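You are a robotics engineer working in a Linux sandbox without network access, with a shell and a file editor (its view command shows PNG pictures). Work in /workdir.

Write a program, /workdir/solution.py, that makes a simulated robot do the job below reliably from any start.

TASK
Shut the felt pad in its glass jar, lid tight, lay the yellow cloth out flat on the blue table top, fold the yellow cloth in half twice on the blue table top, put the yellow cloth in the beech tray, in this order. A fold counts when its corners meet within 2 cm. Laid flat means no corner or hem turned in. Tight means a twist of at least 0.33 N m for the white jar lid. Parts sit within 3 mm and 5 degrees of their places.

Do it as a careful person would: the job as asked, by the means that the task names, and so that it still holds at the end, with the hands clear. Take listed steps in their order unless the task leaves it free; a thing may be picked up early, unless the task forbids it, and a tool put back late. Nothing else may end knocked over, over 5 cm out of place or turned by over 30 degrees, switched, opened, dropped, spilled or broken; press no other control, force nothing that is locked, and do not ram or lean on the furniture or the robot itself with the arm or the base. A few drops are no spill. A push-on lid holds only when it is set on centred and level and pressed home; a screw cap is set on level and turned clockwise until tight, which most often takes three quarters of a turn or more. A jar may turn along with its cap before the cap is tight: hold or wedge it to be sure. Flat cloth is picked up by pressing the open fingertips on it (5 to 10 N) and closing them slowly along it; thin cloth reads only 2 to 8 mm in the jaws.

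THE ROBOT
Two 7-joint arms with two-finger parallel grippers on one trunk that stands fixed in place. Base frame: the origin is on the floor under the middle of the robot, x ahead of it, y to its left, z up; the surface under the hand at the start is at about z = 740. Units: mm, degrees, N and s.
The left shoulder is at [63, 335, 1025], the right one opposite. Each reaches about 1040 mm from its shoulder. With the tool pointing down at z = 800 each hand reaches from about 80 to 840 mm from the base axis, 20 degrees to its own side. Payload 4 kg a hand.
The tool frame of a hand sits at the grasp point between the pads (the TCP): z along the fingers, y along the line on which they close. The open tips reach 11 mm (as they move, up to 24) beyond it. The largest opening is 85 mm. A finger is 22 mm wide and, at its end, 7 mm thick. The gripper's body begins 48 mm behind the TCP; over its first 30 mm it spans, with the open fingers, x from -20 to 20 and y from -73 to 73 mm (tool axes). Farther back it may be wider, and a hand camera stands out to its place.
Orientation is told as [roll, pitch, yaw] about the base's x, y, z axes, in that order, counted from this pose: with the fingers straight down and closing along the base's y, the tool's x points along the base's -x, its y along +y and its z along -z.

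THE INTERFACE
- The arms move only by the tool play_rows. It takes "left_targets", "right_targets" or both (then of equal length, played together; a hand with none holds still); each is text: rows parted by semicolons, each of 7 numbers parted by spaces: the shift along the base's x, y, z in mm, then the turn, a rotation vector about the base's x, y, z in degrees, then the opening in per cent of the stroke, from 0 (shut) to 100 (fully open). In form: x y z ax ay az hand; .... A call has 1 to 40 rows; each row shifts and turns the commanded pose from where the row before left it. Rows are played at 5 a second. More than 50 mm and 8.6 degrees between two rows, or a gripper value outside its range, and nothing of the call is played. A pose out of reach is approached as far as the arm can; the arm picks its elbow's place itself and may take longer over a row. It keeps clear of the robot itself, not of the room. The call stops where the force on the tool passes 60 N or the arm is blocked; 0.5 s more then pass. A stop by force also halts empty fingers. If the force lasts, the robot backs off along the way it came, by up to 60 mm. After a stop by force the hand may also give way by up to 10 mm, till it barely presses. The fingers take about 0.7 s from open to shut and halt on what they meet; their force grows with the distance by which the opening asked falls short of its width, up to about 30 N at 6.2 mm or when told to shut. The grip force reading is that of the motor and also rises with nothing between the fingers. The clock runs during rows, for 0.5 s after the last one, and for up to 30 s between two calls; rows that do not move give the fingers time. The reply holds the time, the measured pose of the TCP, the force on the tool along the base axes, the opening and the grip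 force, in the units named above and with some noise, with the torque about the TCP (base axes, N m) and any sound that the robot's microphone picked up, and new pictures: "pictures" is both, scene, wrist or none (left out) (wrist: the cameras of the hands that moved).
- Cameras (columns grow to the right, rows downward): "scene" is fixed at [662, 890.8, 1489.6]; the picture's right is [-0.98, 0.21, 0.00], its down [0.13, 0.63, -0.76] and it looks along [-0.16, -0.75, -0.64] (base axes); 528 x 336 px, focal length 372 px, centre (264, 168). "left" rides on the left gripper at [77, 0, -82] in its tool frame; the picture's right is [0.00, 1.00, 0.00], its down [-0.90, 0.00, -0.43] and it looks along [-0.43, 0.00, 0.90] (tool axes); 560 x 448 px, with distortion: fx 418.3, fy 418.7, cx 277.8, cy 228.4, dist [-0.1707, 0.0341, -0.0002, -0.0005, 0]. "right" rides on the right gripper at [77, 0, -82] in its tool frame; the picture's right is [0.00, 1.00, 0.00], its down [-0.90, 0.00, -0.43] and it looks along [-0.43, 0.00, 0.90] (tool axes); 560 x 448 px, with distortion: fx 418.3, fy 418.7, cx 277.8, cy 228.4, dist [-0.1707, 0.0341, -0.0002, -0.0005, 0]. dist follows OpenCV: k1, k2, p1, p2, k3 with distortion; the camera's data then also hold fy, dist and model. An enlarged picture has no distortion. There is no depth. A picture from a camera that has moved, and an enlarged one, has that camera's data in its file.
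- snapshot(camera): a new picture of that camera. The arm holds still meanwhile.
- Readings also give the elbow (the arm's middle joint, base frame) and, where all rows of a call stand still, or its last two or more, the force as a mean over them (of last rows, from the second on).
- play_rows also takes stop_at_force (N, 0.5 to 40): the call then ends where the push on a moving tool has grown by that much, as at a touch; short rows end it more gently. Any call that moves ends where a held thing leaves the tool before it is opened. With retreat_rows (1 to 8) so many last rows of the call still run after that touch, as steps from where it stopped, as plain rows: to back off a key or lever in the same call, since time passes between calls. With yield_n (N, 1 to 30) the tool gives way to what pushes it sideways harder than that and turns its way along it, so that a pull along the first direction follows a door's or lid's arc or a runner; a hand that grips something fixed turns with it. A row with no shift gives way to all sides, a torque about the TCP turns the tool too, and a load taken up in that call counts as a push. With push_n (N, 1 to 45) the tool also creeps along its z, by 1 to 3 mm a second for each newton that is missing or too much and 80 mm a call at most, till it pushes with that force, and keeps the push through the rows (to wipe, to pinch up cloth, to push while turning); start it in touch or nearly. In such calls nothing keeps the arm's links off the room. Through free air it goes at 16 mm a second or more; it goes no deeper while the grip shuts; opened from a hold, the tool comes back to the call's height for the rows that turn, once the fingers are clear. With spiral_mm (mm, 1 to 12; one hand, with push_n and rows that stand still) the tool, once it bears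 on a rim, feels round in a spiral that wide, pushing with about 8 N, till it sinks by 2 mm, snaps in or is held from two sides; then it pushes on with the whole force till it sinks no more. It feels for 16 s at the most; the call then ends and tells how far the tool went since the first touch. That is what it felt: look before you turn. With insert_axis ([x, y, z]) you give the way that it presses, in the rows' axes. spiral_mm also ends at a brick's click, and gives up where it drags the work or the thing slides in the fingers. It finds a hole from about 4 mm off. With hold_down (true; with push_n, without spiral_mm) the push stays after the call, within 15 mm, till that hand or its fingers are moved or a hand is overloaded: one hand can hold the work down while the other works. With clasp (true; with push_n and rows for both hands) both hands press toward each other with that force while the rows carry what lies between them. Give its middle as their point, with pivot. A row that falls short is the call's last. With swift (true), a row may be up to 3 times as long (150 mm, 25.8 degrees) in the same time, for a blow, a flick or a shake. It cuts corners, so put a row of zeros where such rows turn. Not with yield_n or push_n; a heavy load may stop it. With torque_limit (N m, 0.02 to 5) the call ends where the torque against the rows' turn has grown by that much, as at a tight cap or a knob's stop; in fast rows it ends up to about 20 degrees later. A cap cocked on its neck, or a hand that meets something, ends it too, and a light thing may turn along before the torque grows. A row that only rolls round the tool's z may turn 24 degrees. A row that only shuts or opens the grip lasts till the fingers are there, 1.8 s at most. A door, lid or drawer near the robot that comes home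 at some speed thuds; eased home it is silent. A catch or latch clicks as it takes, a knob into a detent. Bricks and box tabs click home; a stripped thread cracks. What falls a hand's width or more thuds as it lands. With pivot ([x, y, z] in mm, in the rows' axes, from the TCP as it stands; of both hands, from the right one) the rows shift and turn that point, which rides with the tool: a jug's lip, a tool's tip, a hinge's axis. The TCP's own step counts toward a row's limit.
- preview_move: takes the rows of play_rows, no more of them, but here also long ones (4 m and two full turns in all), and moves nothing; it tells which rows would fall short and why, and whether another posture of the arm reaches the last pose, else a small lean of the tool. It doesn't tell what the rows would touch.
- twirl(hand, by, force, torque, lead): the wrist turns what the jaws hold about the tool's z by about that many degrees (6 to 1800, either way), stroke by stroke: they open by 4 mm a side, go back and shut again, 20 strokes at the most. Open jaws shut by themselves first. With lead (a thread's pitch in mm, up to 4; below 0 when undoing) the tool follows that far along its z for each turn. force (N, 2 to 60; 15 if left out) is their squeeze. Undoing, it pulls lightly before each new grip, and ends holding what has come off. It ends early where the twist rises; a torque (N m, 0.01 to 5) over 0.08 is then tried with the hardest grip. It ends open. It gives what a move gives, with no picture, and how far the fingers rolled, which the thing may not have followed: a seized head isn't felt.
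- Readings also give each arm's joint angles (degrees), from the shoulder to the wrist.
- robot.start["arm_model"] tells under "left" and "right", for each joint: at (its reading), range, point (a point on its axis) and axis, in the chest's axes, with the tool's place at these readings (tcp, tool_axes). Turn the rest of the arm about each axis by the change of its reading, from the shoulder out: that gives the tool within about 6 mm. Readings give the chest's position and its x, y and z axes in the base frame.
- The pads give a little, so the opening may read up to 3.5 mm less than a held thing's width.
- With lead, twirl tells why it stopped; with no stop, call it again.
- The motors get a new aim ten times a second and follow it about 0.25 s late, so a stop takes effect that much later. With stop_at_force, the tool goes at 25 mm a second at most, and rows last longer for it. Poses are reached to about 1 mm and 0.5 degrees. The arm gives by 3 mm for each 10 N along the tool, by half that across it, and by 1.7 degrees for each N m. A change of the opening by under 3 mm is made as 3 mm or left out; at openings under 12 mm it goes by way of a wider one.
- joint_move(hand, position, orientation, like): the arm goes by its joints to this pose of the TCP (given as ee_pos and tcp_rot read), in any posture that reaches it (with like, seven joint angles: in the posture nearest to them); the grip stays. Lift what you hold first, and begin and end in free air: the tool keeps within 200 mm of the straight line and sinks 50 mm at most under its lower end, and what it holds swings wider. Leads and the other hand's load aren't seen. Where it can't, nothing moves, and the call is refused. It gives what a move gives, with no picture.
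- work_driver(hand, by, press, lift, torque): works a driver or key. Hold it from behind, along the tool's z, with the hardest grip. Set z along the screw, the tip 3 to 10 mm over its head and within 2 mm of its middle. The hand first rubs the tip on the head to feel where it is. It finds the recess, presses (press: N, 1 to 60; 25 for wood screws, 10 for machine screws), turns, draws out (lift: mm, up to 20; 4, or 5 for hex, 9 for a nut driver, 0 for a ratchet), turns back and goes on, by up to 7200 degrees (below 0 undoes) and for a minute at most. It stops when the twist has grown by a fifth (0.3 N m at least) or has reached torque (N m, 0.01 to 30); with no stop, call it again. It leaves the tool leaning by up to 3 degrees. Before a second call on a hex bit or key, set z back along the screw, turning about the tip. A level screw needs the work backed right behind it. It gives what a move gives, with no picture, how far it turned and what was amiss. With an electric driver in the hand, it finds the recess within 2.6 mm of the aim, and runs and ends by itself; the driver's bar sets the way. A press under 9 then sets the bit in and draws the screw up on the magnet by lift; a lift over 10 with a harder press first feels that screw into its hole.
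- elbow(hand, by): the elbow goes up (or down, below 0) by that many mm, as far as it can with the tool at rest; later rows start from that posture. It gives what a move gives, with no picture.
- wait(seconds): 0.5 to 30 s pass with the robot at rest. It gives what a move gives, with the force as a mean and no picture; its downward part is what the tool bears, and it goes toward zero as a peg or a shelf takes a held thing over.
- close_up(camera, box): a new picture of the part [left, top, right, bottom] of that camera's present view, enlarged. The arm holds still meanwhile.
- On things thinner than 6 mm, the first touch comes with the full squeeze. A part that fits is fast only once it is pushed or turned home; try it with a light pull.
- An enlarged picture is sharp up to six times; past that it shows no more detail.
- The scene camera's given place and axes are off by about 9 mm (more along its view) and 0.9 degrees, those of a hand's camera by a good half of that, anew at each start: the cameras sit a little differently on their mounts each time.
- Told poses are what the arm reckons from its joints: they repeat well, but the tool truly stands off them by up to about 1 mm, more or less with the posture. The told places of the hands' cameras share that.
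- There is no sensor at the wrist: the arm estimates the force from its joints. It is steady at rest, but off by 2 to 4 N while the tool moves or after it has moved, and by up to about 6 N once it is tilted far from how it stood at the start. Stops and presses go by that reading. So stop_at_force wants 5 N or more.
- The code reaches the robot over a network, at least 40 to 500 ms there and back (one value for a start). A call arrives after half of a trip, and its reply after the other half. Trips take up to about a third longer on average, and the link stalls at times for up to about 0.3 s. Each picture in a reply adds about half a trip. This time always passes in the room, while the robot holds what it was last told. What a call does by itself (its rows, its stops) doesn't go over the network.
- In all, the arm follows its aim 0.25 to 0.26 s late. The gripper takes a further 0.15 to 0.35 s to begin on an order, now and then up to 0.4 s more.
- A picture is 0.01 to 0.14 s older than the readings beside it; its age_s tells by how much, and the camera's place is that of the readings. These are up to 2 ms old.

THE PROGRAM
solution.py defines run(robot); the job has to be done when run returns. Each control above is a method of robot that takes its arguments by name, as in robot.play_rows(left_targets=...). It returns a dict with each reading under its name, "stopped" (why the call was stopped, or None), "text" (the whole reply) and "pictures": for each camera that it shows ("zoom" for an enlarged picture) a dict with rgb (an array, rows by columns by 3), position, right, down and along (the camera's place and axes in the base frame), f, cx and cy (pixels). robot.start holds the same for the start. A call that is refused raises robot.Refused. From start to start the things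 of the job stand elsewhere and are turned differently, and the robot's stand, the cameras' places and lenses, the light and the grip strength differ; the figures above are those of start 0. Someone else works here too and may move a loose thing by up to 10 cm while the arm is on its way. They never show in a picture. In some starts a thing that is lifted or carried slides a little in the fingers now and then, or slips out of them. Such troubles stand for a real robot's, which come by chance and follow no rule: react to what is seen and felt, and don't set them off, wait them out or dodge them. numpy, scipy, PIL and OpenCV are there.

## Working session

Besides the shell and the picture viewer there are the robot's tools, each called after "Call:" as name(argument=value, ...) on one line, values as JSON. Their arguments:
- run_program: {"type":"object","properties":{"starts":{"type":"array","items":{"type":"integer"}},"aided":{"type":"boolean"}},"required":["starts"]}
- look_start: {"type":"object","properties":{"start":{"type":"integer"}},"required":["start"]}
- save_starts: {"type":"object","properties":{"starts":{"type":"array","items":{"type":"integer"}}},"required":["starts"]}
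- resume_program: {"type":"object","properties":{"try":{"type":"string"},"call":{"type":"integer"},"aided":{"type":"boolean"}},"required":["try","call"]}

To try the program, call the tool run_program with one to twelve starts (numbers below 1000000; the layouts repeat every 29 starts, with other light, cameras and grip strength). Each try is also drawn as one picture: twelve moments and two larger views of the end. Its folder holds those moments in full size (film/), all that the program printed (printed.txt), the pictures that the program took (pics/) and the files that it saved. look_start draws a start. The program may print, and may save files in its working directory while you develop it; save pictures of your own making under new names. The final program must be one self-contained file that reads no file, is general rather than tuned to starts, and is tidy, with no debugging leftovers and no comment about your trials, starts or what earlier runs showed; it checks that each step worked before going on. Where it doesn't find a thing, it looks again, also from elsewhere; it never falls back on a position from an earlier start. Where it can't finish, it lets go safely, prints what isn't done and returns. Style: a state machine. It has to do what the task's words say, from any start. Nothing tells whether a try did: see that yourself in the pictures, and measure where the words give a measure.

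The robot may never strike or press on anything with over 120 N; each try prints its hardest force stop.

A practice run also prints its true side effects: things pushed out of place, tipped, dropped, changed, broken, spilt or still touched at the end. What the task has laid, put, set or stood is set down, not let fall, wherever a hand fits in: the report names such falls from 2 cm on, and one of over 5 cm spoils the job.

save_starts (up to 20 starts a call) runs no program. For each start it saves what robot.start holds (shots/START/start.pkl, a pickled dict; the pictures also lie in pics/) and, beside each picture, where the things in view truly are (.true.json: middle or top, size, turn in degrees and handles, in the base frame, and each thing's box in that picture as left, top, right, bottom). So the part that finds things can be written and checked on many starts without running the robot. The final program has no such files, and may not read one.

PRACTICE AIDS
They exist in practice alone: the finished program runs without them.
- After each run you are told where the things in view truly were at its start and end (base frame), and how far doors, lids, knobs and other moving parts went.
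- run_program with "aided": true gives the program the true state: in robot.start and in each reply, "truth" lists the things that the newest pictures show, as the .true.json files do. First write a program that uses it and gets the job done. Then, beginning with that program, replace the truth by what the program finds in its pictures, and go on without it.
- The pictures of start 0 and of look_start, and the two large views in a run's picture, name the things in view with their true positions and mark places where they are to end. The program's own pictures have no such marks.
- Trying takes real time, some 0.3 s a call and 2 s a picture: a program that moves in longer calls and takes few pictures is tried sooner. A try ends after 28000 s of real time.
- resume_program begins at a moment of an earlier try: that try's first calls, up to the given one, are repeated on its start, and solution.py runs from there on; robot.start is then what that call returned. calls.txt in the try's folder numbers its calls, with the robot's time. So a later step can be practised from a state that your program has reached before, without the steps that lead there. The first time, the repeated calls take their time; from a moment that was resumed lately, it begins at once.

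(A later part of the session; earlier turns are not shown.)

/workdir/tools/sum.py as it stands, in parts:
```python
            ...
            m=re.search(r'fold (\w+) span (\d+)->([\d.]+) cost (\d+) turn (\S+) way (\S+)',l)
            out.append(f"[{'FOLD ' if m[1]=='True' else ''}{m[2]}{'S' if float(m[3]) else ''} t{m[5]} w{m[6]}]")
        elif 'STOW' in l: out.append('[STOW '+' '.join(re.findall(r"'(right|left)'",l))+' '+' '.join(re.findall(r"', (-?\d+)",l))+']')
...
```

```bash
cd /workdir && python - <<'E'
s=open('tools/sum.py').read()
s=s.replace("""turn (\\S+) way (\\S+)',l)""","""turn (\\S+)((?: flip)?(?: whole)?) way (\\S+)',l)""").replace("""t{m[5]} w{m[6]}]")""","""t{m[5]}{m[6].replace(' flip','f').replace(' whole','W')} w{m[7]}]")""")
open('tools/sum.py','w').write(s)
E
python tools/sum.py 068
```

```text
068 118 <search 16> <pad 66> <lid 92> !lid: the lid did not sit level on the jar! <search 142> <pad 152> <lid 152> <tighte 205> <park 269> <flatte 289> 0.26 [188S t16 w90] >288 0.69xx [290 t-60f w90] 0.66 [260 t-17f w90] 0.69 [306S t-91W w-180] >306x 0.99 SW1 0.98 [327S t-90W w90] >320 0.94 SW2 0.96xx [356S t-91W w90] >355xxxxx !flatten: joint_move was refused: it found no way there; noth!xxx 0.97 SW2 0.98 [328S t-0W w90] >334 0.97 SW2 0.97 [349S t-3W w90] >356 0.93 SW3 0.98 [319S t84W w0] >322x 0.96 SW2 0.90 [312S t-7W w90] >329 0.94 SW2
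068 119 <search 16> <pad 69> <lid 113> !lid: the lid did not sit level on the jar! <search 165> <pad 176> <lid 176> !lid: the lid did not sit level on the jar! <search 232> <pad 243> <lid 243> !lid: the lid did not sit level on the jar! <search 297> <pad 307> <lid 307> <tighte 367> <park 436> <flatte 457> 0.21 [204S t13f w90] >265 0.41 [232 t-59f w90] 0.40 [161 t49f w90] 0.52 [171 t88 w90] 0.82 [318S t89W w90] >329 0.92 SW1 1.00xx [351S t-87W w-180] >350x 0.92 SW1 0.92 [355S t-87W w90] >354 0.88 [350S t-95W w-180] >350x 0.85 [355S t-90W w90] >349 0.85 [348S t-92W w-180] >349x 1.00F [FOLD 328 t-1 w90] <second 1125> 0.50(est 5 true 4,126) [FOLD 161 t22 w22] <stow 1189> 0.25(est 9 true max 15) [STOW right -27] !stow: stopped in row 20 (right hand): the force on the tool ! 0.21(est 110 true max 14) <unfold 1248> [0 t12 w-180] <flatte 1283>
068 120 <search 15> <pad 80> <lid 103> <tighte 159> <park 224> <flatte 245> 0.24 [125S t-10 w-180] >275 0.41 [344S t-86W w90] >373 0.46 [288 t52 w0] 0.86xxxx [293 t5 w-180] 0.92 SW2 0.90 [294 t85 w0] 0.88 [334S t-2W w-180] >334 1.01xxxxxxxxxxxx [337S t-1W w-180] >338 1.00F [FOLD 333 t-89 w90] <second 782> 0.50(est 17 true 2,16) <unfold 788> [298S t-85W w-180] >297 <flatte 854>xx 0.58 [315S t-2W w-180] >329 0.97 SW1 1.01F [FOLD 331 t-90 w90] <second 1005> 0.50(est 31 true 29,39) <unfold 1011> [295S t-88W w-180] >304 <flatte 1075> 0.98 [310S t4W w-180] >315 0.97 SW1
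068 122 <search 16> <pad 72> <lid 101> <tighte 174> <park 260> <flatte 280> 0.26 [100S t3f w90] >104 0.35 [135 t-33f w90] 0.53 [207 t83 w90] 0.64 [316S t96W w90] >317 1.00 SW1 0.99F [FOLD 330 t1 w90] <second 589> 0.50(est 4 true 4,11) [FOLD 160 t-0 w0] <stow 660> 0.25(est 11 true max 21) [STOW right 14] <check 705> 0.26(est 21 true max 28) <unfold 708> [0 t-3 w-180] <flatte 752> 0.32 [303S t7W w90] >321 0.48 [261 t-56f w90] 0.62 [274 t-1 w90] 0.74 [293 t16f w90] 0.69 [273 t-0f w90] 0.64 [271 t2f w90] 0.63 [270 t-3f w90] 0.68 [0 t83 w-180]
068 126 <search 15> <pad 78> <lid 101> <tighte 145> <park 206> <flatte 225> 0.26 [206S t-59 w-180] >346 0.46 [157 t15f w-180] 0.56 [154S t-7f w-180] >198 0.60 [0 t73 w-180] 0.38 [284S t-73W w-180] >294 0.70 [343S t12W w0] >345 0.99 SW1 1.00 [353S t-4W w0] >359 0.96 SW1 0.99 [352S t-1W w0] >355 0.96 SW1 0.96 [352S t1W w0] >360 0.95 SW1 0.96 [297S t85W w0] >306 1.00 SW1 0.94 [0 t5f w-180] 0.43 [297S t-58W w-180] >371 0.95 SW1 0.94 [0 t19f w-180] 0.35 [286 t-78 w-180] LOST
068 127 <search 15> <pad 64> <lid 88> <tighte 138> <park 210> <flatte 230> 0.21xx [183S t-59 w-180] >366 0.42xxxxxxxx [312S t-24W w0] >337 0.79xxxx [309S t2W w0] >330 0.86xxxxx [342S t2W w0] >362 0.82 [287S t-4W w0] >329 0.74 [295S t-59W w90] >314 0.84xxxx [327S t89W w0] >333 1.00 SW2 1.01F [FOLD 354 t-88 w90] <second 826> !second_fold: stopped in row 2 (right hand): the arm was bloc! !second_fold: stopped in row 2 (right hand): the arm was bloc! 0.50(est 4 true 13,20) [FOLD 147 t5 w0] <stow 936> 0.31(est 132 true max 131) <unfold 945> [0 t45 w-180] <flatte 984> 0.51 [301S t-1W w90] >325 0.51 [138 t-4f w90] 0.32 [183S t28 w0] >199
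068 131 <search 13> <pad 82> <lid 110> <tighte 174> <park 244> <flatte 262> 0.19 [96S t7f w-180] >257 0.33 [231 t-20f w-180] 0.40 [224S t87W w0] >244 0.81 [304S t2W w0] >312 0.74 [271 t-6f w-180] !flatten: the fingers caught no cloth! 0.74 [286 t-7f w-180] 0.56 [257S t1W w-180] >280 0.57 [0 t73 w-180] 0.39 [232 t-65 w-180] 0.42 [265 t-12f w-180] 0.38 [223 t-44f w-180] 0.42 [286S t-29W w0] >339 0.54 [167 t-63 w-180] 0.68 [121S t-7f w-180] >132 0.52 [219 t-92f w-180]
068 132 <search 13> <pad 66> <lid 95> <tighte 153> <park 223> <flatte 243> 0.23 [149S t-33 w-180] >214 0.28 [153 t-45f w-180] 0.54 [169 t-86 w-180] 0.71 [280 t2f w-180] 0.70 [289S t-1W w0] !flatten: the fingers caught no cloth! 0.69 [294S t-2W w0] >294 0.88 [307S t2W w0] >323 0.90 SW1 0.90 [316S t4W w0] >319 0.90 SW2 0.91 [316S t0W w0] >316 0.91 SW1 1.01 [353S t3W w0] >358 1.00 SW1 1.01F [FOLD 352 t92 w90] <second 1104> 0.52(est 36 true 13,33) <unfold 1111> [308S t87W w0] >307 <flatte 1185>
068 135 <search 16> <pad 74> <lid 104> <tighte 170> !tighten: the jar has been moved! <search 205> <tighte 216> <park 275> <flatte 297> 0.21 [144S t47f w90] >233 0.51xxxxxx [273 t44f w90] 0.61 [337S t112W w0] >355x 1.00 SW2 1.00xxxxxxxxxxxxxxxxxxxxxxxxxxxxxxxxx [312S t0W w90] >307 0.93 SW1x 0.96xxxxxxxxxxxxxxxx [326S t86W w0] >332x 0.97xx [335S t89W w90] >334 1.00 SW1x 1.01Fx [FOLD 333 t0 w90] <second 836> 0.51(est 1 true 1,3) [FOLD 156 t-0 w-180] <stow 900> 0.27(est 40 true max 38) <unfold 909> [0 t-66 w-180] <flatte 949> 0.32xx [303S t-99W w-180] >356x 0.48xxxxxxxxxxxxxxxx [151 t72f w90] 0.34 [249S t-26 w90] >313 0.54x [322S t68W w0] >319x
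068 136 <search 18> <pad 76> <lid 102> <tighte 152> <park 223> <flatte 247> 0.23 [130S t61 w90] >189 0.37 [239 t-58f w90] 0.47 [158 t-111 w90] 0.66 [326S t-87W w90] >331 1.00 SW1 1.01F [FOLD 332 t2 w90] <second 560> 0.50(est 4 true 1,6)xxxxxxxx <unfold 573>xxxxxxxxxxxxxxxxxx [0 t-91 w-180] <flatte 637> 0.29xxxxxxxxxxxxxxxxxx [292S t75W w0] >361 0.41xxxxxxxxxxxxxxxxxxxxxxxxxxxxxxxxxxxxxxxxxxxxxxxxxxxxxxxxxxxxxxxx [276 t-68 w90] !flatten: stopped in row 29 (right hand): the force on the to! 0.41xxxxxxxxxxxxxxxxxxxxxxxxxxxxxxxxxxxxxxxxxxxxxxxxxxxxxxxxxxxxxxxx [254 t-68 w90] 0.77xxxxxxxx [292 t85f w90] 0.76xxxxxxxxxxxxxx [263 t10 w90] 0.65 [267 t-7f w90] 0.64 [272 t-1f w90] 0.67xxx [0 t-89 w-180]
068 138 <search 16> <pad 80> <lid 108> <tighte 153> !tighten: joint_move was refused: it found no way there; noth! <search 213> <tighte 223> <park 278> <flatte 298> 0.21 [168S t-33f w0] >366 0.41 [270S t29W w-180] >286 0.80x [309 t1 w-180] 0.78xxxx [258S t74W w0]xxxxxx !flatten: the cloth can't be laid at this span! 0.23 [210 t4 w0] 0.46 [311S t32W w-180] >334 1.00 SW1 1.00xxxx [332 t2W w-180] !flatten: the fingers caught no cloth! 0.98 SW1 0.98xxxxxxx [323 t4W w-180] 0.96 SW1 0.97 [328S t-6W w0] >333 1.02xx [334S t-1W w-180] >338 1.00xxxx [326S t3W w-180] >337 0.91 SW2 0.91 [313 t-0 w0] 0.93 SW2
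068 140 <search 16> <pad 73> !pad: the jar is not where it was! <search 104> <pad 115> <lid 143> LOST !lid: stopped in row 7 (left hand): the held thing left the t! <search 162> <pad 173> <lid 173> <tighte 235> <park 304> <flatte 326> 0.26 [178S t-13 w-180] >250 0.46 [273 t-4 w-180] 0.51 [330S t7W w0] >341 0.99 SW2 1.00F [FOLD 353 t92 w90] <second 613> 0.50(est 32 true 17,31) <unfold 620> [319S t84W w0] >325 <flatte 687> 0.99 [349S t8W w0] >351 0.93 SW2 0.95 [352S t-1W w0] >358 0.94 [357S t-0W w0] >357 0.96 [361S t0W w0] LOST >361 0.97 [298S t89W w0] >297 0.93 SW1 0.94 [323S t-1W w0] >321
```

```bash
cd /workdir && C=7 W=270 python tools/show.py 068_start118:3 068_start126:5 && cp out/m.png out/m1.png && C=7 W=270 python tools/show.py 068_start119:4:14 068_start140:2 068_start132:5:14
```

```text
(no output)
```

View /workdir/out/m1.png

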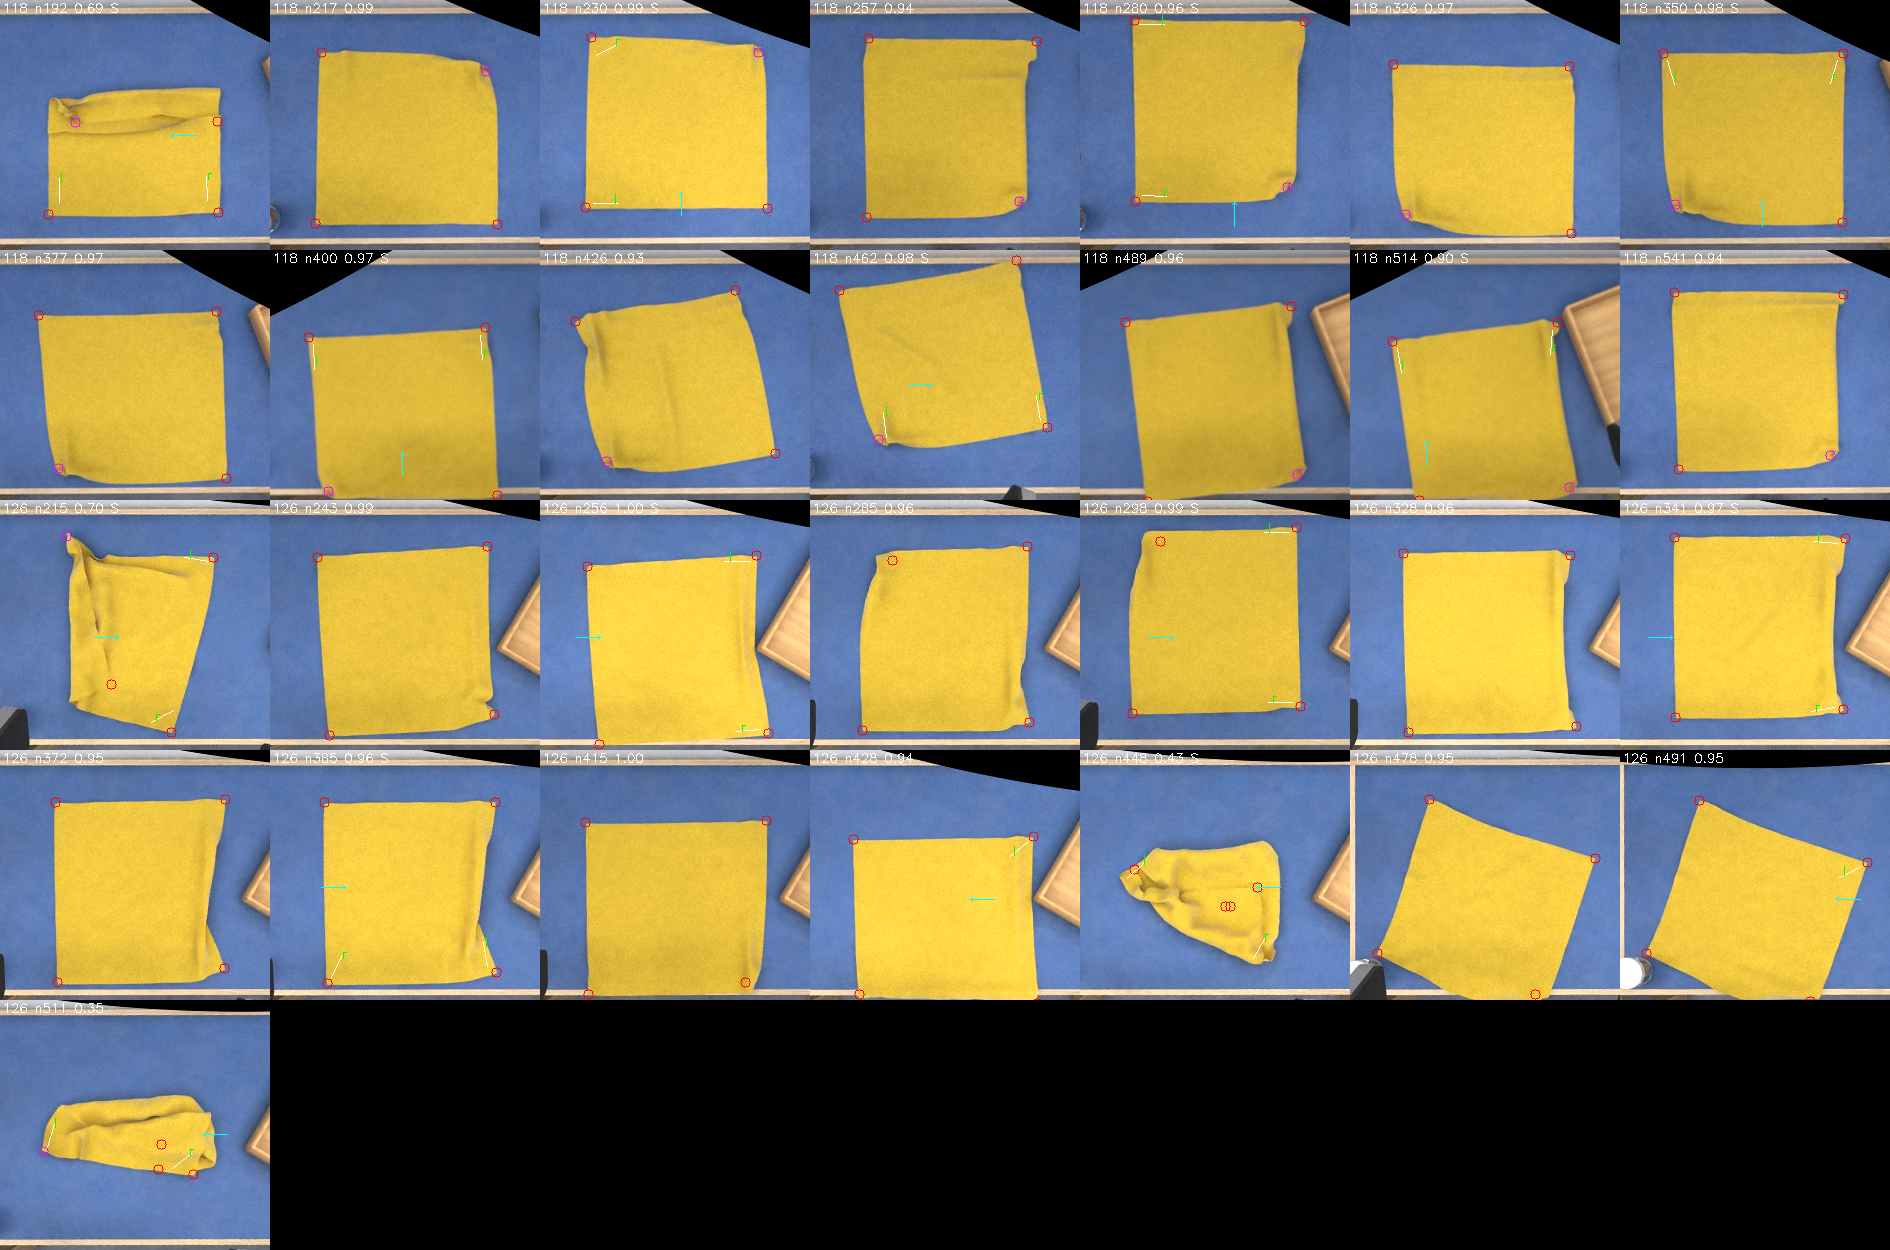

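View /workdir/out/m.png

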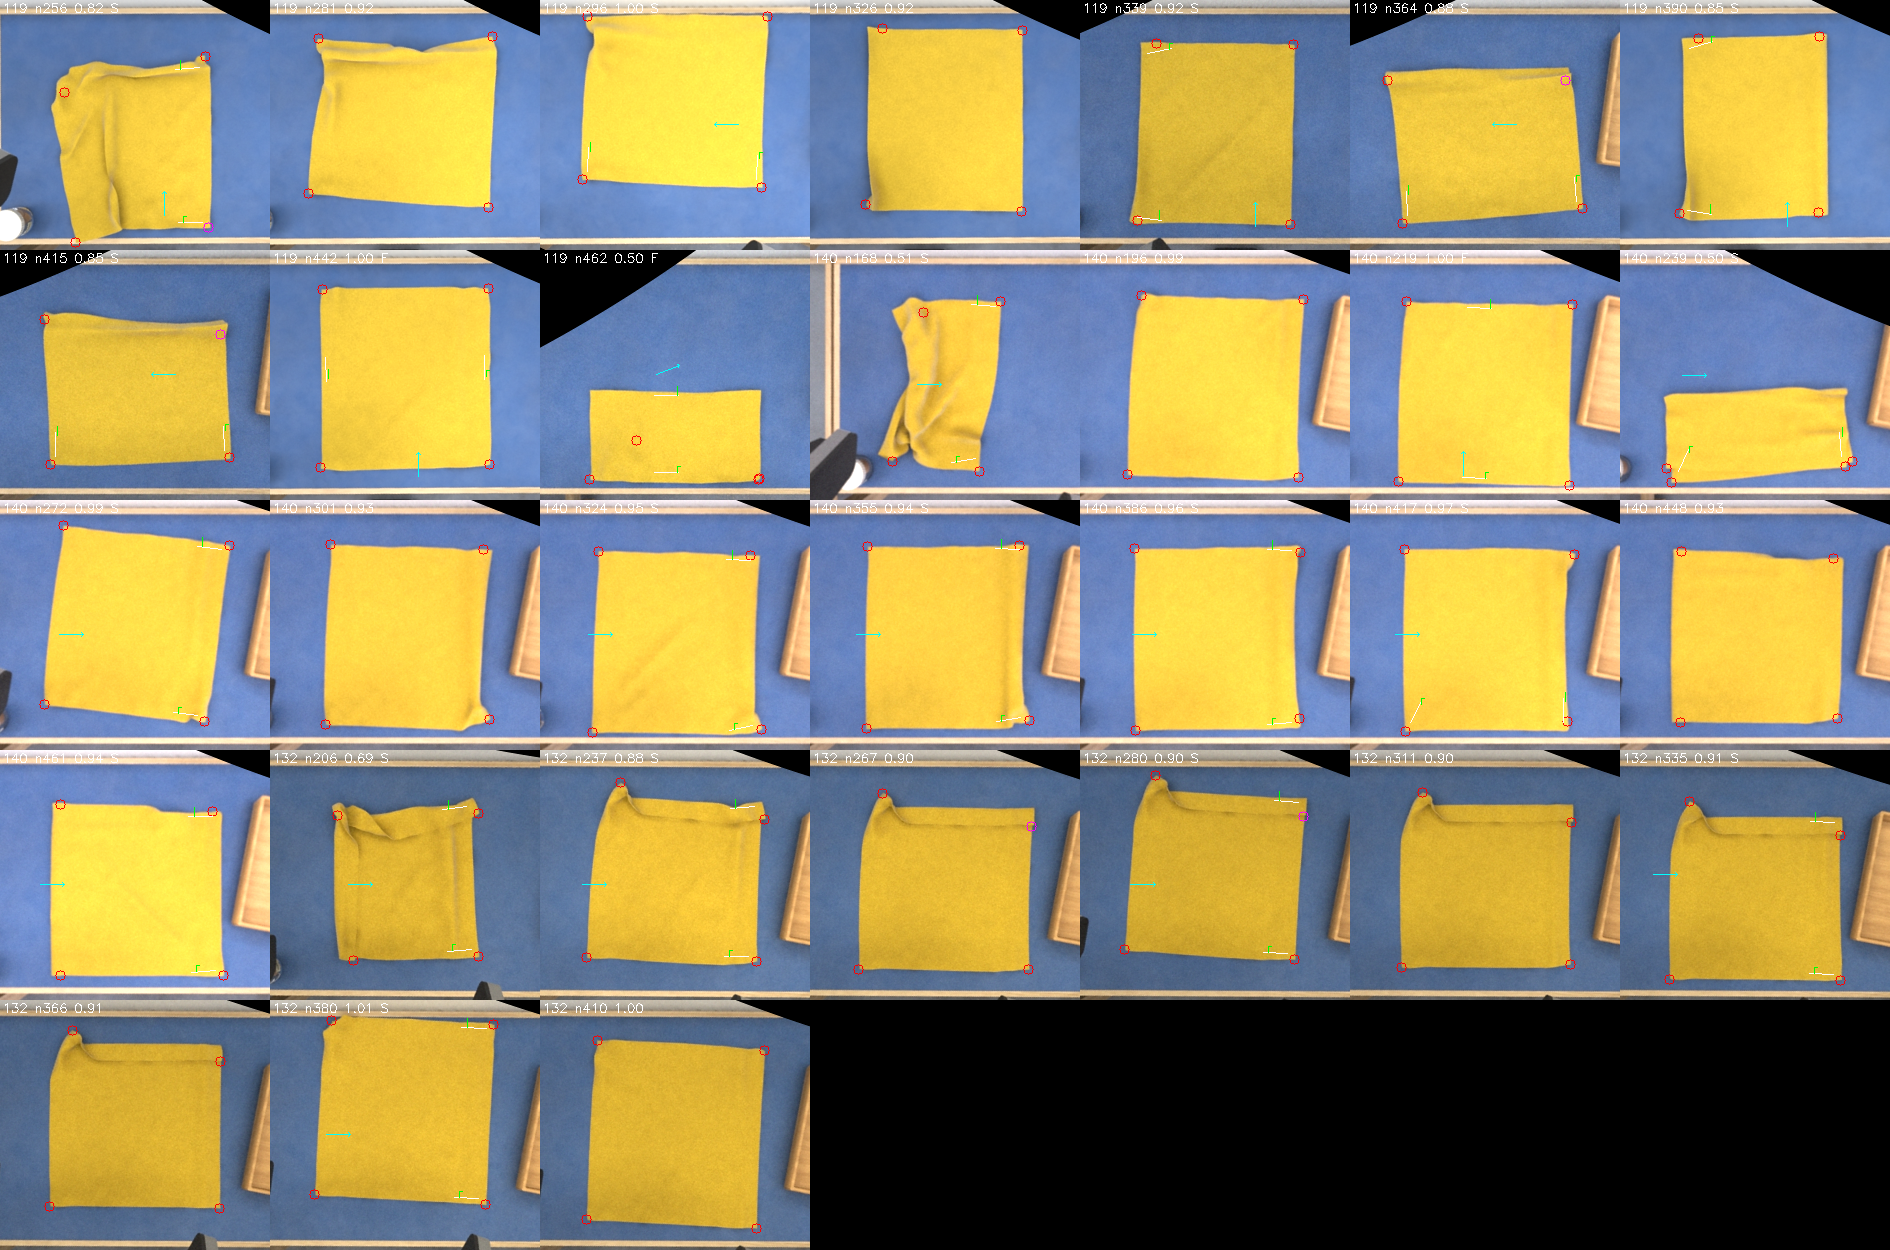

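```bash
cd /workdir && python tools/f4.py 068; cat tools/f4.py; python tools/sum.py 062 | cut -c1-700
```

```text
068_start118
  PRINT lid: the lid did not sit level on the jar
  PRINT flatten: joint_move was refused: it found no way there; nothing moved
  END 1169.3 real 1964
068_start119
  PRINT lid: the lid did not sit level on the jar
  PRINT lid: the lid did not sit level on the jar
  PRINT lid: the lid did not sit level on the jar
    LOOK share 0.503 sides [353. 188. 350. 189.] miss 5  W-U1 [ 82 -96   0] W-U2 [ 2 -3 -1] lenU 349 W+-81
  PLAN fold True span 161->0.0 cost 176 turn 22 way 22 edge [-152    0] l[-115  -41] cl0 tilt0 r[-114 -202] cl0 tilt40
    now half l 13.3/4 r 14.1/3                           W-U1 [ 79 -87   0] W-U2 [ 2 -3 -1] lenU 282 W+-65
    now shut l 3.7/25 r 14.1/3                           W-U1 [ 79 -88   0] W-U2 [ 2 -3 -1] lenU 282 W+-66
    now half l 3.7/26 r 18.9/5                           W-U1 [ 89 -79   0] W-U2 [ 1 -3 -1] lenU 237 W+-44
    now shut l 3.7/26 r 5.5/18                           W-U1 [ 85 -80   0] W-U2 [ 1 -3 -1] lenU 230 W+-48
    now hung l 3.7/26 r 5.2/17                           W-U1 [ 4  2 -7] W-U2 [-3  5 -5] U2-U1 [  2 -13   1] z 793 max 17
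    now landed l 3.3/26 r 5.2/17                         W-U1 [ 6  6 -2] W-U2 [-2  9  2] U2-U1 [ 7 -9 -5] z 746 max 15
    LOOK share 0.252 sides [187. 178. 188. 175.] miss 9  W-U1 [ 5  5 -1] W-U2 [-2  9  2] U2-U1 [  6 -10  -4] z 745 max 15
  STOW 4 (['right'], 12, 'turn', -27)
    now half l 85.1/0 r 15.2/2                           W-U1 [ 4  5 -1] W-U2 [-2  8  2] U2-U1 [ 5 -9 -4] z 745 max 14
    now shut l 85.1/0 r 4.8/25                           W-U1 [ 4  5 -1] W-U2 [-2  9  2] U2-U1 [  5 -10  -4] z 745 max 15
  PRINT stow: stopped in row 20 (right hand): the force on the tool passed its limit at 60 N (the readings are from after the stop); the commanded pose is now the measured one
    LOOK share 0.208 sides [188. 151. 190. 138.] miss 11 W-U1 [ 4  0 -1] W-U2 [2 9 2] U2-U1 [ -2 -12  -4] z 745 max 14
  END 1283.0 real 2253
068_start120
    LOOK share 0.500 sides [357. 181. 357. 186.] miss 17 W-U1 [14 -7  0] W-U2 [ 0  1 -2] lenU 352 W+6
    LOOK share 0.500 sides [361. 177. 355. 182.] miss 31 W-U1 [ 29 -26   0] W-U2 [ 24 -15  -7] lenU 350 W+4
  END 1173.7 real 2252
068_start122
    LOOK share 0.504 sides [350. 188. 357. 188.] miss 4  W-U1 [  3 -11   0] W-U2 [ 2 -2 -3] lenU 349 W+9
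  PLAN fold True span 160->0.0 cost 95 turn -0 way 0 edge [-174 -119] l[-127 -146] cl0 tilt40 r[-127   13] cl0 tilt0
    now half l 16.0/7 r 12.7/3                           W-U1 [  3 -11   0] W-U2 [ 2  0 -2] lenU 280 W+11
    now shut l 16.0/5 r 3.2/21                           W-U1 [  2 -11   0] W-U2 [ 3  0 -2] lenU 280 W+11
    now half l 15.3/5 r 3.2/21                           W-U1 [  2 -11   0] W-U2 [ 1 -5 -1] lenU 270 W+6
    now shut l 8.0/20 r 3.2/20                           W-U1 [  2 -11   0] W-U2 [ 1 -5 -1] lenU 267 W+6
    now hung l 4.8/14 r 3.2/21                           W-U1 [ -2   4 -18] W-U2 [  4 -14  -5] U2-U1 [  2  17 -11] z 789 max 20
    now landed l 5.2/14 r 3.2/21                         W-U1 [ 4 15  1] W-U2 [ 5  5 -3] U2-U1 [ 7 12  5] z 742 max 21
    LOOK share 0.254 sides [193. 176. 182. 181.] miss 11 W-U1 [ 5 14  0] W-U2 [ 5  5 -3] U2-U1 [ 8 11  4] z 743 max 21
  STOW 4 (['right'], 13, 'turn', 14)
    now half l 85.3/0 r 16.0/5                           W-U1 [ 4 15  1] W-U2 [ 5  6 -2] U2-U1 [7 8 4] z 743 max 19
    now shut l 85.3/0 r 14.0/20                          W-U1 [ 4 15  1] W-U2 [ 5  5 -2] U2-U1 [7 8 4] z 743 max 18
    now opened l 85.3/0 r 34.4/0                         W-U1 [-1 15  2] W-U2 [ 9 19 -3] U2-U1 [  1 -13   6] z 748 max 28
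    LOOK share 0.263 sides [181. 181. 191. 190.] miss 21 W-U1 [-1 15  2] W-U2 [ 9 20 -3] U2-U1 [  1 -13   6] z 748 max 28
  END 1152.9 real 2358
068_start126
  END 1179.6 real 2313
068_start127
  PRINT second_fold: stopped in row 2 (right hand): the arm was blocked; the commanded pose is now the measured one
  PRINT second_fold: stopped in row 2 (right hand): the arm was blocked; the commanded pose is now the measured one
    LOOK share 0.504 sides [378. 173. 379. 177.] miss 4  W-U1 [  9 -10   0] W-U2 [-10   4 -17] lenU 373 W+5
  PLAN fold True span 147->0.0 cost 128 turn 5 way 0 edge [-217 -124] l[-154 -191] cl-5 tilt40 r[-143  -44] cl-5 tilt0
    now half l 16.8/5 r 13.2/3                           W-U1 [11 -7  0] W-U2 [ -9   5 -19] lenU 310 W+6
    now shut l 16.5/7 r 2.7/21                           W-U1 [11 -6  0] W-U2 [-10   6 -21] lenU 308 W+6
    now half l 87.9/2 r 2.7/21                           W-U1 [10 -8  0] W-U2 [ -9   2 -16] lenU 325 W+7
    now shut l 14.1/18 r 2.4/21                          W-U1 [10 -7  0] W-U2 [ -9   3 -17] lenU 304 W+7
    now hung l 2.7/7 r 2.4/21                            W-U1 [ 62 -67 -34] W-U2 [ 62 -31 -38] U2-U1 [ -6 -75  -4] z 783 max 127
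    now landed l 3.3/6 r 2.4/21                          W-U1 [109 -54   0] W-U2 [91 12  0] U2-U1 [ 29 -69   0] z 741 max 133
    LOOK share 0.309 sides [207. 152. 243. 173.] miss 13 W-U1 [105 -57   0] W-U2 [91 12  0] U2-U1 [ 25 -72   0] z 741 max 131
  END 1154.5 real 2343
068_start131
  PRINT flatten: the fingers caught no cloth
  END 1163.5 real 2351
068_start132
  PRINT flatten: the fingers caught no cloth
    LOOK share 0.519 sides [379. 178. 376. 187.] miss 36 W-U1 [28 18  0] W-U2 [10 -8 -3] lenU 373 W+-4
  END 1185.0 real 2256
068_start135
  PRINT tighten: the jar has been moved
    LOOK share 0.507 sides [353. 188. 357. 188.] miss 1  W-U1 [ 1  0 -1] W-U2 [ 2  0 -2] lenU 356 W+-0
  PLAN fold True span 156->0.0 cost 235 turn -0 way -180 edge [-81   0] l[-165   16] cl0 tilt0 r[-165 -138] cl9 tilt40
    now half l 14.0/3 r 14.0/4                           W-U1 [ 2  0 -1] W-U2 [ 2  1 -1] lenU 284 W+1
    now shut l 2.9/33 r 14.0/4                           W-U1 [ 2  0 -1] W-U2 [ 2  1 -1] lenU 284 W+1
    now half l 2.9/32 r 13.0/5                           W-U1 [ 2  0 -1] W-U2 [ 1  1 -1] lenU 206 W+1
    now shut l 2.9/33 r 4.0/33                           W-U1 [ 2  1 -1] W-U2 [ 2  1 -1] lenU 212 W+0
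    now hung l 2.9/32 r 4.0/32                           W-U1 [ 13  11 -14] W-U2 [-3 -3 -1] U2-U1 [ 39   4 -35] z 829 max 53
    now landed l 2.9/33 r 4.0/33                         W-U1 [ 8 -9 -4] W-U2 [ 0 -4  2] U2-U1 [ 31 -22  -4] z 745 max 41
    LOOK share 0.270 sides [211. 179. 189. 176.] miss 40 W-U1 [ 4 -8 -3] W-U2 [ 1 -4  2] U2-U1 [ 27 -21  -3] z 744 max 38
  END 1187.1 real 2454
068_start136
    LOOK share 0.504 sides [353. 187. 356. 187.] miss 4  W-U1 [ 0  1 -1] W-U2 [ 0  6 -2] lenU 352 W+5
  PRINT flatten: stopped in row 29 (right hand): the force on the tool passed its limit at 68 N (the readings are from after the stop) (hand on the other arm); the commanded pose is now the me
  END 1195.5 real 2555
068_start138
  PRINT tighten: joint_move was refused: it found no way there; nothing moved
  PRINT flatten: the cloth can't be laid at this span
  PRINT flatten: the fingers caught no cloth
  END 1176.8 real 2244
068_start140
  PRINT pad: the jar is not where it was
  PRINT lid: stopped in row 7 (left hand): the held thing left the tool; the commanded pose is now the measured one
    LOOK share 0.500 sides [376. 183. 378. 162.] miss 32 W-U1 [17 -2 -1] W-U2 [-13 -28   1] lenU 373 W+5
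  END 1213.7 real 2350
import re,sys,glob,numpy as np
# fold-2 and tow story: offsets of the corners
for d in sorted(sum([glob.glob(f'/workdir/runs/{a}*') for a in sys.argv[1:]],[])):
    st=''; out=[]; idx=None
    for l in open(d+'/log.txt'):
        if l.startswith('STATE'): st=l.split()[1]
        if l.startswith('PRINT') or 'Traceback' in l or 'Error' in l or l.startswith('END'): out.append('  '+l[:190].strip())
        if st not in('second_fold','stow','check'): continue
        if 'PLAN' in l or 'STOW' in l: out.append('  '+l[:150].strip())
        elif (' now ' in l or 'LOOK' in l) and ' q [' in l:
            q=np.array(eval(re.search(r'q (\[\[.*\]\])',l)[1]),float); D=np.linalg.norm(q[:,None]-q,axis=2)
            if st=='second_fold' and 'LOOK' in l:
                a=0; b=int(np.argsort(D[0])[1]); c,e=[i for i in range(4) if i not in(a,b)]
                if abs(c-a)%2==0: c,e=e,c
                idx=[a,b,c,e] if q[a,2]+q[c,2]>=q[b,2]+q[e,2] else [b,a,e,c]
            head=l.split(' open ')[0].strip(); head=re.sub(r'whole \w+ flat \w+ ','',head).replace('TRUE','')
            Q=q[idx or [0,1,2,3]]
            out.append(f"    {head[:52]:52s} W-U1 {(Q[1]-Q[0]).astype(int)} W-U2 {(Q[3]-Q[2]).astype(int)}"+(f" U2-U1 {(Q[2]-Q[0]).astype(int)} z {int(Q[0,2])} max {D.max():.0f}" if D.max()<150 else f" lenU {D[idx[0],idx[2]]:.0f} W+{D[idx[1],idx[3]]-D[idx[0],idx[2]]:.0f}"))
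    if out: print(d.split('/')[-1]); print('\n'.join(out))
062 87 <search 16> <pad 66> <lid 92> <tighte 137> <park 202> <flatte 221> 0.26 [133S t57 w90] >191 0.48 [282 t116 w90] 0.63 [325S t82 w0] >333x 1.00F [FOLD 351 t-1 w90] <second 424> 0.51(est 6 true 1,3) [FOLD 149 t-0 w0] <stow 484> 0.26(est 18 true max 24) [STOW right 23] <check 520> 0.27(est 24 true max 45) !The job is done.!
062 88 <search 16> <pad 70> <lid 97> <tighte 164> <park 229> <flatte 229> 0.26 [113S t1 w90] >195 0.78 [335S t91 w90] >345 0.94 [347S t93 w0] >349x 1.00F [FOLD 324 t4 w90] <second 461> 0.50(est 8 true 3,6) [FOLD 160 t-0 w0] <stow 526> 0.26(est 11 true max 21) [STOW right 0] <check 567> 0.27(est 24 true max 40) !The job is done.!
062 92 <search 16> <pad 85> <lid 110> <tighte 179> <park 259> <flatte 276> 0.19 [115S t28 w90] >159 0.40 [174 t120 w90] 0.65 [303S t94 w0] >337x 0.98 SW3 1.00F [FOLD 347 t-1 w90] <second 539> 0.50(est 6 true 3,5) [FOLD 150 t22 w22] <stow 608> 0.26(est 10 true max 62) [STOW right -42] <check 654> 0.27(est 16 true max 41) !The job is done.!
062 95 <search 16> <pad 66> <lid 91> <tighte 140> <park 206> <flatte 226> 0.22 [146S t-112 w90] >227 0.36 [272S t2 w90] >338 0.52 [344S t85 w0] >357x 0.99F [FOLD 328 t-2 w90] <second 430> 0.51(est 5 true 4,5) [FOLD 158 t44 w45] <stow 488> 0.25(est 2 true max 13) [STOW right -23] <check 526> 0.26(est 18 true max 11) !The job is done.!
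062 97 <search 15> <pad 82> <lid 109> <tighte 172> <park 252> <flatte 271> 0.26 [202S t-59 w-180] >366 0.45 [196S t43 w0] >202 0.43 [168 t4 w0] 0.63 [243S t-85 w-180] >268 0.67xxxxxxxxxxxxxxxxxxxxxxxxxxxxxxxxxxxxxxx [137 t-73 w-180] LOSTxxxx 0.36 [138S t27 w0] >258 0.63 [261 t-6 w0] 0.65 [0 t76 w0] 0.49 [258 t-59 w0] 0.46 [329S t-0 w-180] >360 0.45xxxxxxxxxxx [326S t-7 w0] !flatten: the cloth can't be laid at this span! 0.25x [0 t-59 w0] 0.37xxxxxxxxxxxxxxxxxxxxxxxxxxxxxxxxxxxxxxxxxxxxxxxxxxxx [255S t-90 w0] >278 0.79xxxxxxxxx [263 t-1 w0] 0.74xxxxxxxxxxxxxxxxxxxxxxxxxxxxxxxxxxxxxxxxxxxxxxxxxx [322S t3 w0] !flatten: stopped in row 22 (left hand): the arm was blocked !
062 98 <search 15> <pad 65> <lid 90> <tighte 153> <park 219> <flatte 239> 0.21 [183S t-59 w-180] >295 0.50xx [344S t-22 w0] >362 0.99F [FOLD 351 t-86 w90] <second 411> 0.49(est 11 true 15,17) [FOLD 141 t4 w0] <stow 470> 0.25(est 15 true max 35) [STOW right 14] <check 512> 0.27(est 26 true max 36) !The job is done.!
062 101 <search 16> <pad 74> <lid 102> <tighte 172> <park 239> <flatte 262> 0.26 [158S t36 w-90] >329 0.38 [283 t39 w90] 0.56 [287S t-109 w90] >280 0.80 [274 t-1 w-90] 0.85 [290S t7 w90] >298 0.98 SW2 1.00F [FOLD 351 t-6 w90] <second 656> 0.51(est 6 true 5,9) [FOLD 148 t-0 w0] <stow 730> 0.27(est 28 true max 56) [STOW right 6] <check 780> 0.28(est 33 true max 70) <flatte 784> 0.29 [143S t-50 w-90] >169 0.28 [149 t18 w0] !flatten: the fingers caught no cloth! 0.26 [0 t12 w0] 0.33 [238 t-3 w90] 0.33 [302 t-23 w-90] 0.42 [250 t23 w-180] 0.72 [328S t2 w90] !flatten: the fingers caught no cloth!
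062 102 <search 13> <pad 83> <lid 114> <tighte 164> <park 223> <flatte 242> 0.19 [97S t6 w0] >239 0.46 [277S t55 w-180] >302 0.99 SW2 1.00 [306S t-3 w-180] >315 1.01F [FOLD 334 t92 w90] <second 572> 0.51(est 7 true 21,35) [FOLD 159 t21 w22] <stow 648> 0.26(est 7 true max 37) [STOW left -24] <check 694> 0.26(est 7 true max 36) !The job is done.!
062 105 <search 16> <pad 64> <lid 90> !lid: the lid did not sit level on the jar! <search 146> <pad 155> <lid 155> <tighte 212> <park 275> <flatte 294> 0.28 [214S t65 w90] >343 0.54 [273 t-53 w-90] 0.59 [275 t-76 w90] 0.89 [346S t-88 w-180] >354 0.94 SW1 0.94x [284 t-0 w-90] 0.90 SW2 0.93 [288S t-3 w90] !flatten: the fingers caught no cloth! 0.94 SW1 0.97xx [353S t-92 w90] !flatten: the fingers caught no cloth! 0.94 [347S t-91 w90] >345xxxxx 0.95 SW1 0.95 [351S t-93 w-180] >351 1.01 SW1 1.02F [294S t3 w90] >302 1.01F [FOLD 332 t-1 w90] <second 1013> 0.51(est 4 true 4,16) [FOLD 159 t-0 w0] <stow 1076> 0.25(est 4 true max 18) [STOW right 27] <check 1113> 0.25(est 11 true max 14) !The job is do
062 109 <search 16> <pad 80> <lid 102> <tighte 154> <park 248> <flatte 269> 0.21 [168S t-33 w-180] >363 0.30 [265S t-25 w0] !flatten: the fingers caught no cloth! 0.30 [262 t-25 w0] !flatten: the fingers caught no cloth! 0.30x [265 t-26 w0] !flatten: the fingers caught no cloth! 0.30 [0 t-71 w-180] 0.34xxxxxxxxxxxx [308S t81 w-180] >373 0.46xxx [368S t-4 w-180] >374 0.50xxx [276 t46 w0] 0.48 [264S t-1 w0] >266 0.47 [0 t4 w0] 0.28 [200S t73 w0] >223 0.34 [202 t-3 w0] 0.31 [0 t-53 w-180] 0.27 [237 t98 w0] !flatten: the fingers caught no cloth! 0.28 [234 t102 w0] !flatten: the fingers caught no cloth! 0.30xxxxxxxx [116S t13 w0] >264 0.39 [271 t-3 w0]
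062 112 <search 16> <pad 65> <lid 118> <tighte 162> <park 226> <flatte 244> 0.20 [122S t41 w90] >160 0.56 [268 t13 w-90] 0.73 [295 t2 w-180] 0.91 SW1 0.94 [338S t90 w90] !flatten: the fingers caught no cloth! 0.94 SW1 0.94 [334S t91 w90] >335 1.01F [FOLD 332 t1 w90] <second 560> 0.51(est 8 true 2,7) [FOLD 160 t22 w22] <stow 630> 0.26(est 23 true max 24) [STOW right -44] <check 673> 0.27(est 28 true max 34) !The job is done.!
062 355 <search 16> <pad 73> <lid 124> !lid: the lid does not show where it was! <search 138> <pad 149> <lid 149> <tighte 219> <park 287> <flatte 307> 0.26 [128S t-134 w90] >132 0.57 [266 t-10 w-180] 0.79xxxxxxxx [323S t79 w0] >339x 0.94 SW1 0.95x [340S t90 w90] >351 1.00F [FOLD 353 t-2 w90] <second 612> 0.52(est 37 true 22,42) <flatte 618> 0.53xx [356S t0 w90] !flatten: stopped in row 2 (left hand): the force on the tool! 0.51xx [351S t0 w90] >356 0.52 [0 t90 w-180] 0.33x [297S t-13 w90] >331 0.41x [359S t-3 w90] >374 0.42x [359S t-2 w90] >374 0.49 [336S t57 w0] >346x 0.89xxxxx [348S t88 w90] >353 0.91 SW3x 0.95xxxxxx [318S t101 w90] >332
```

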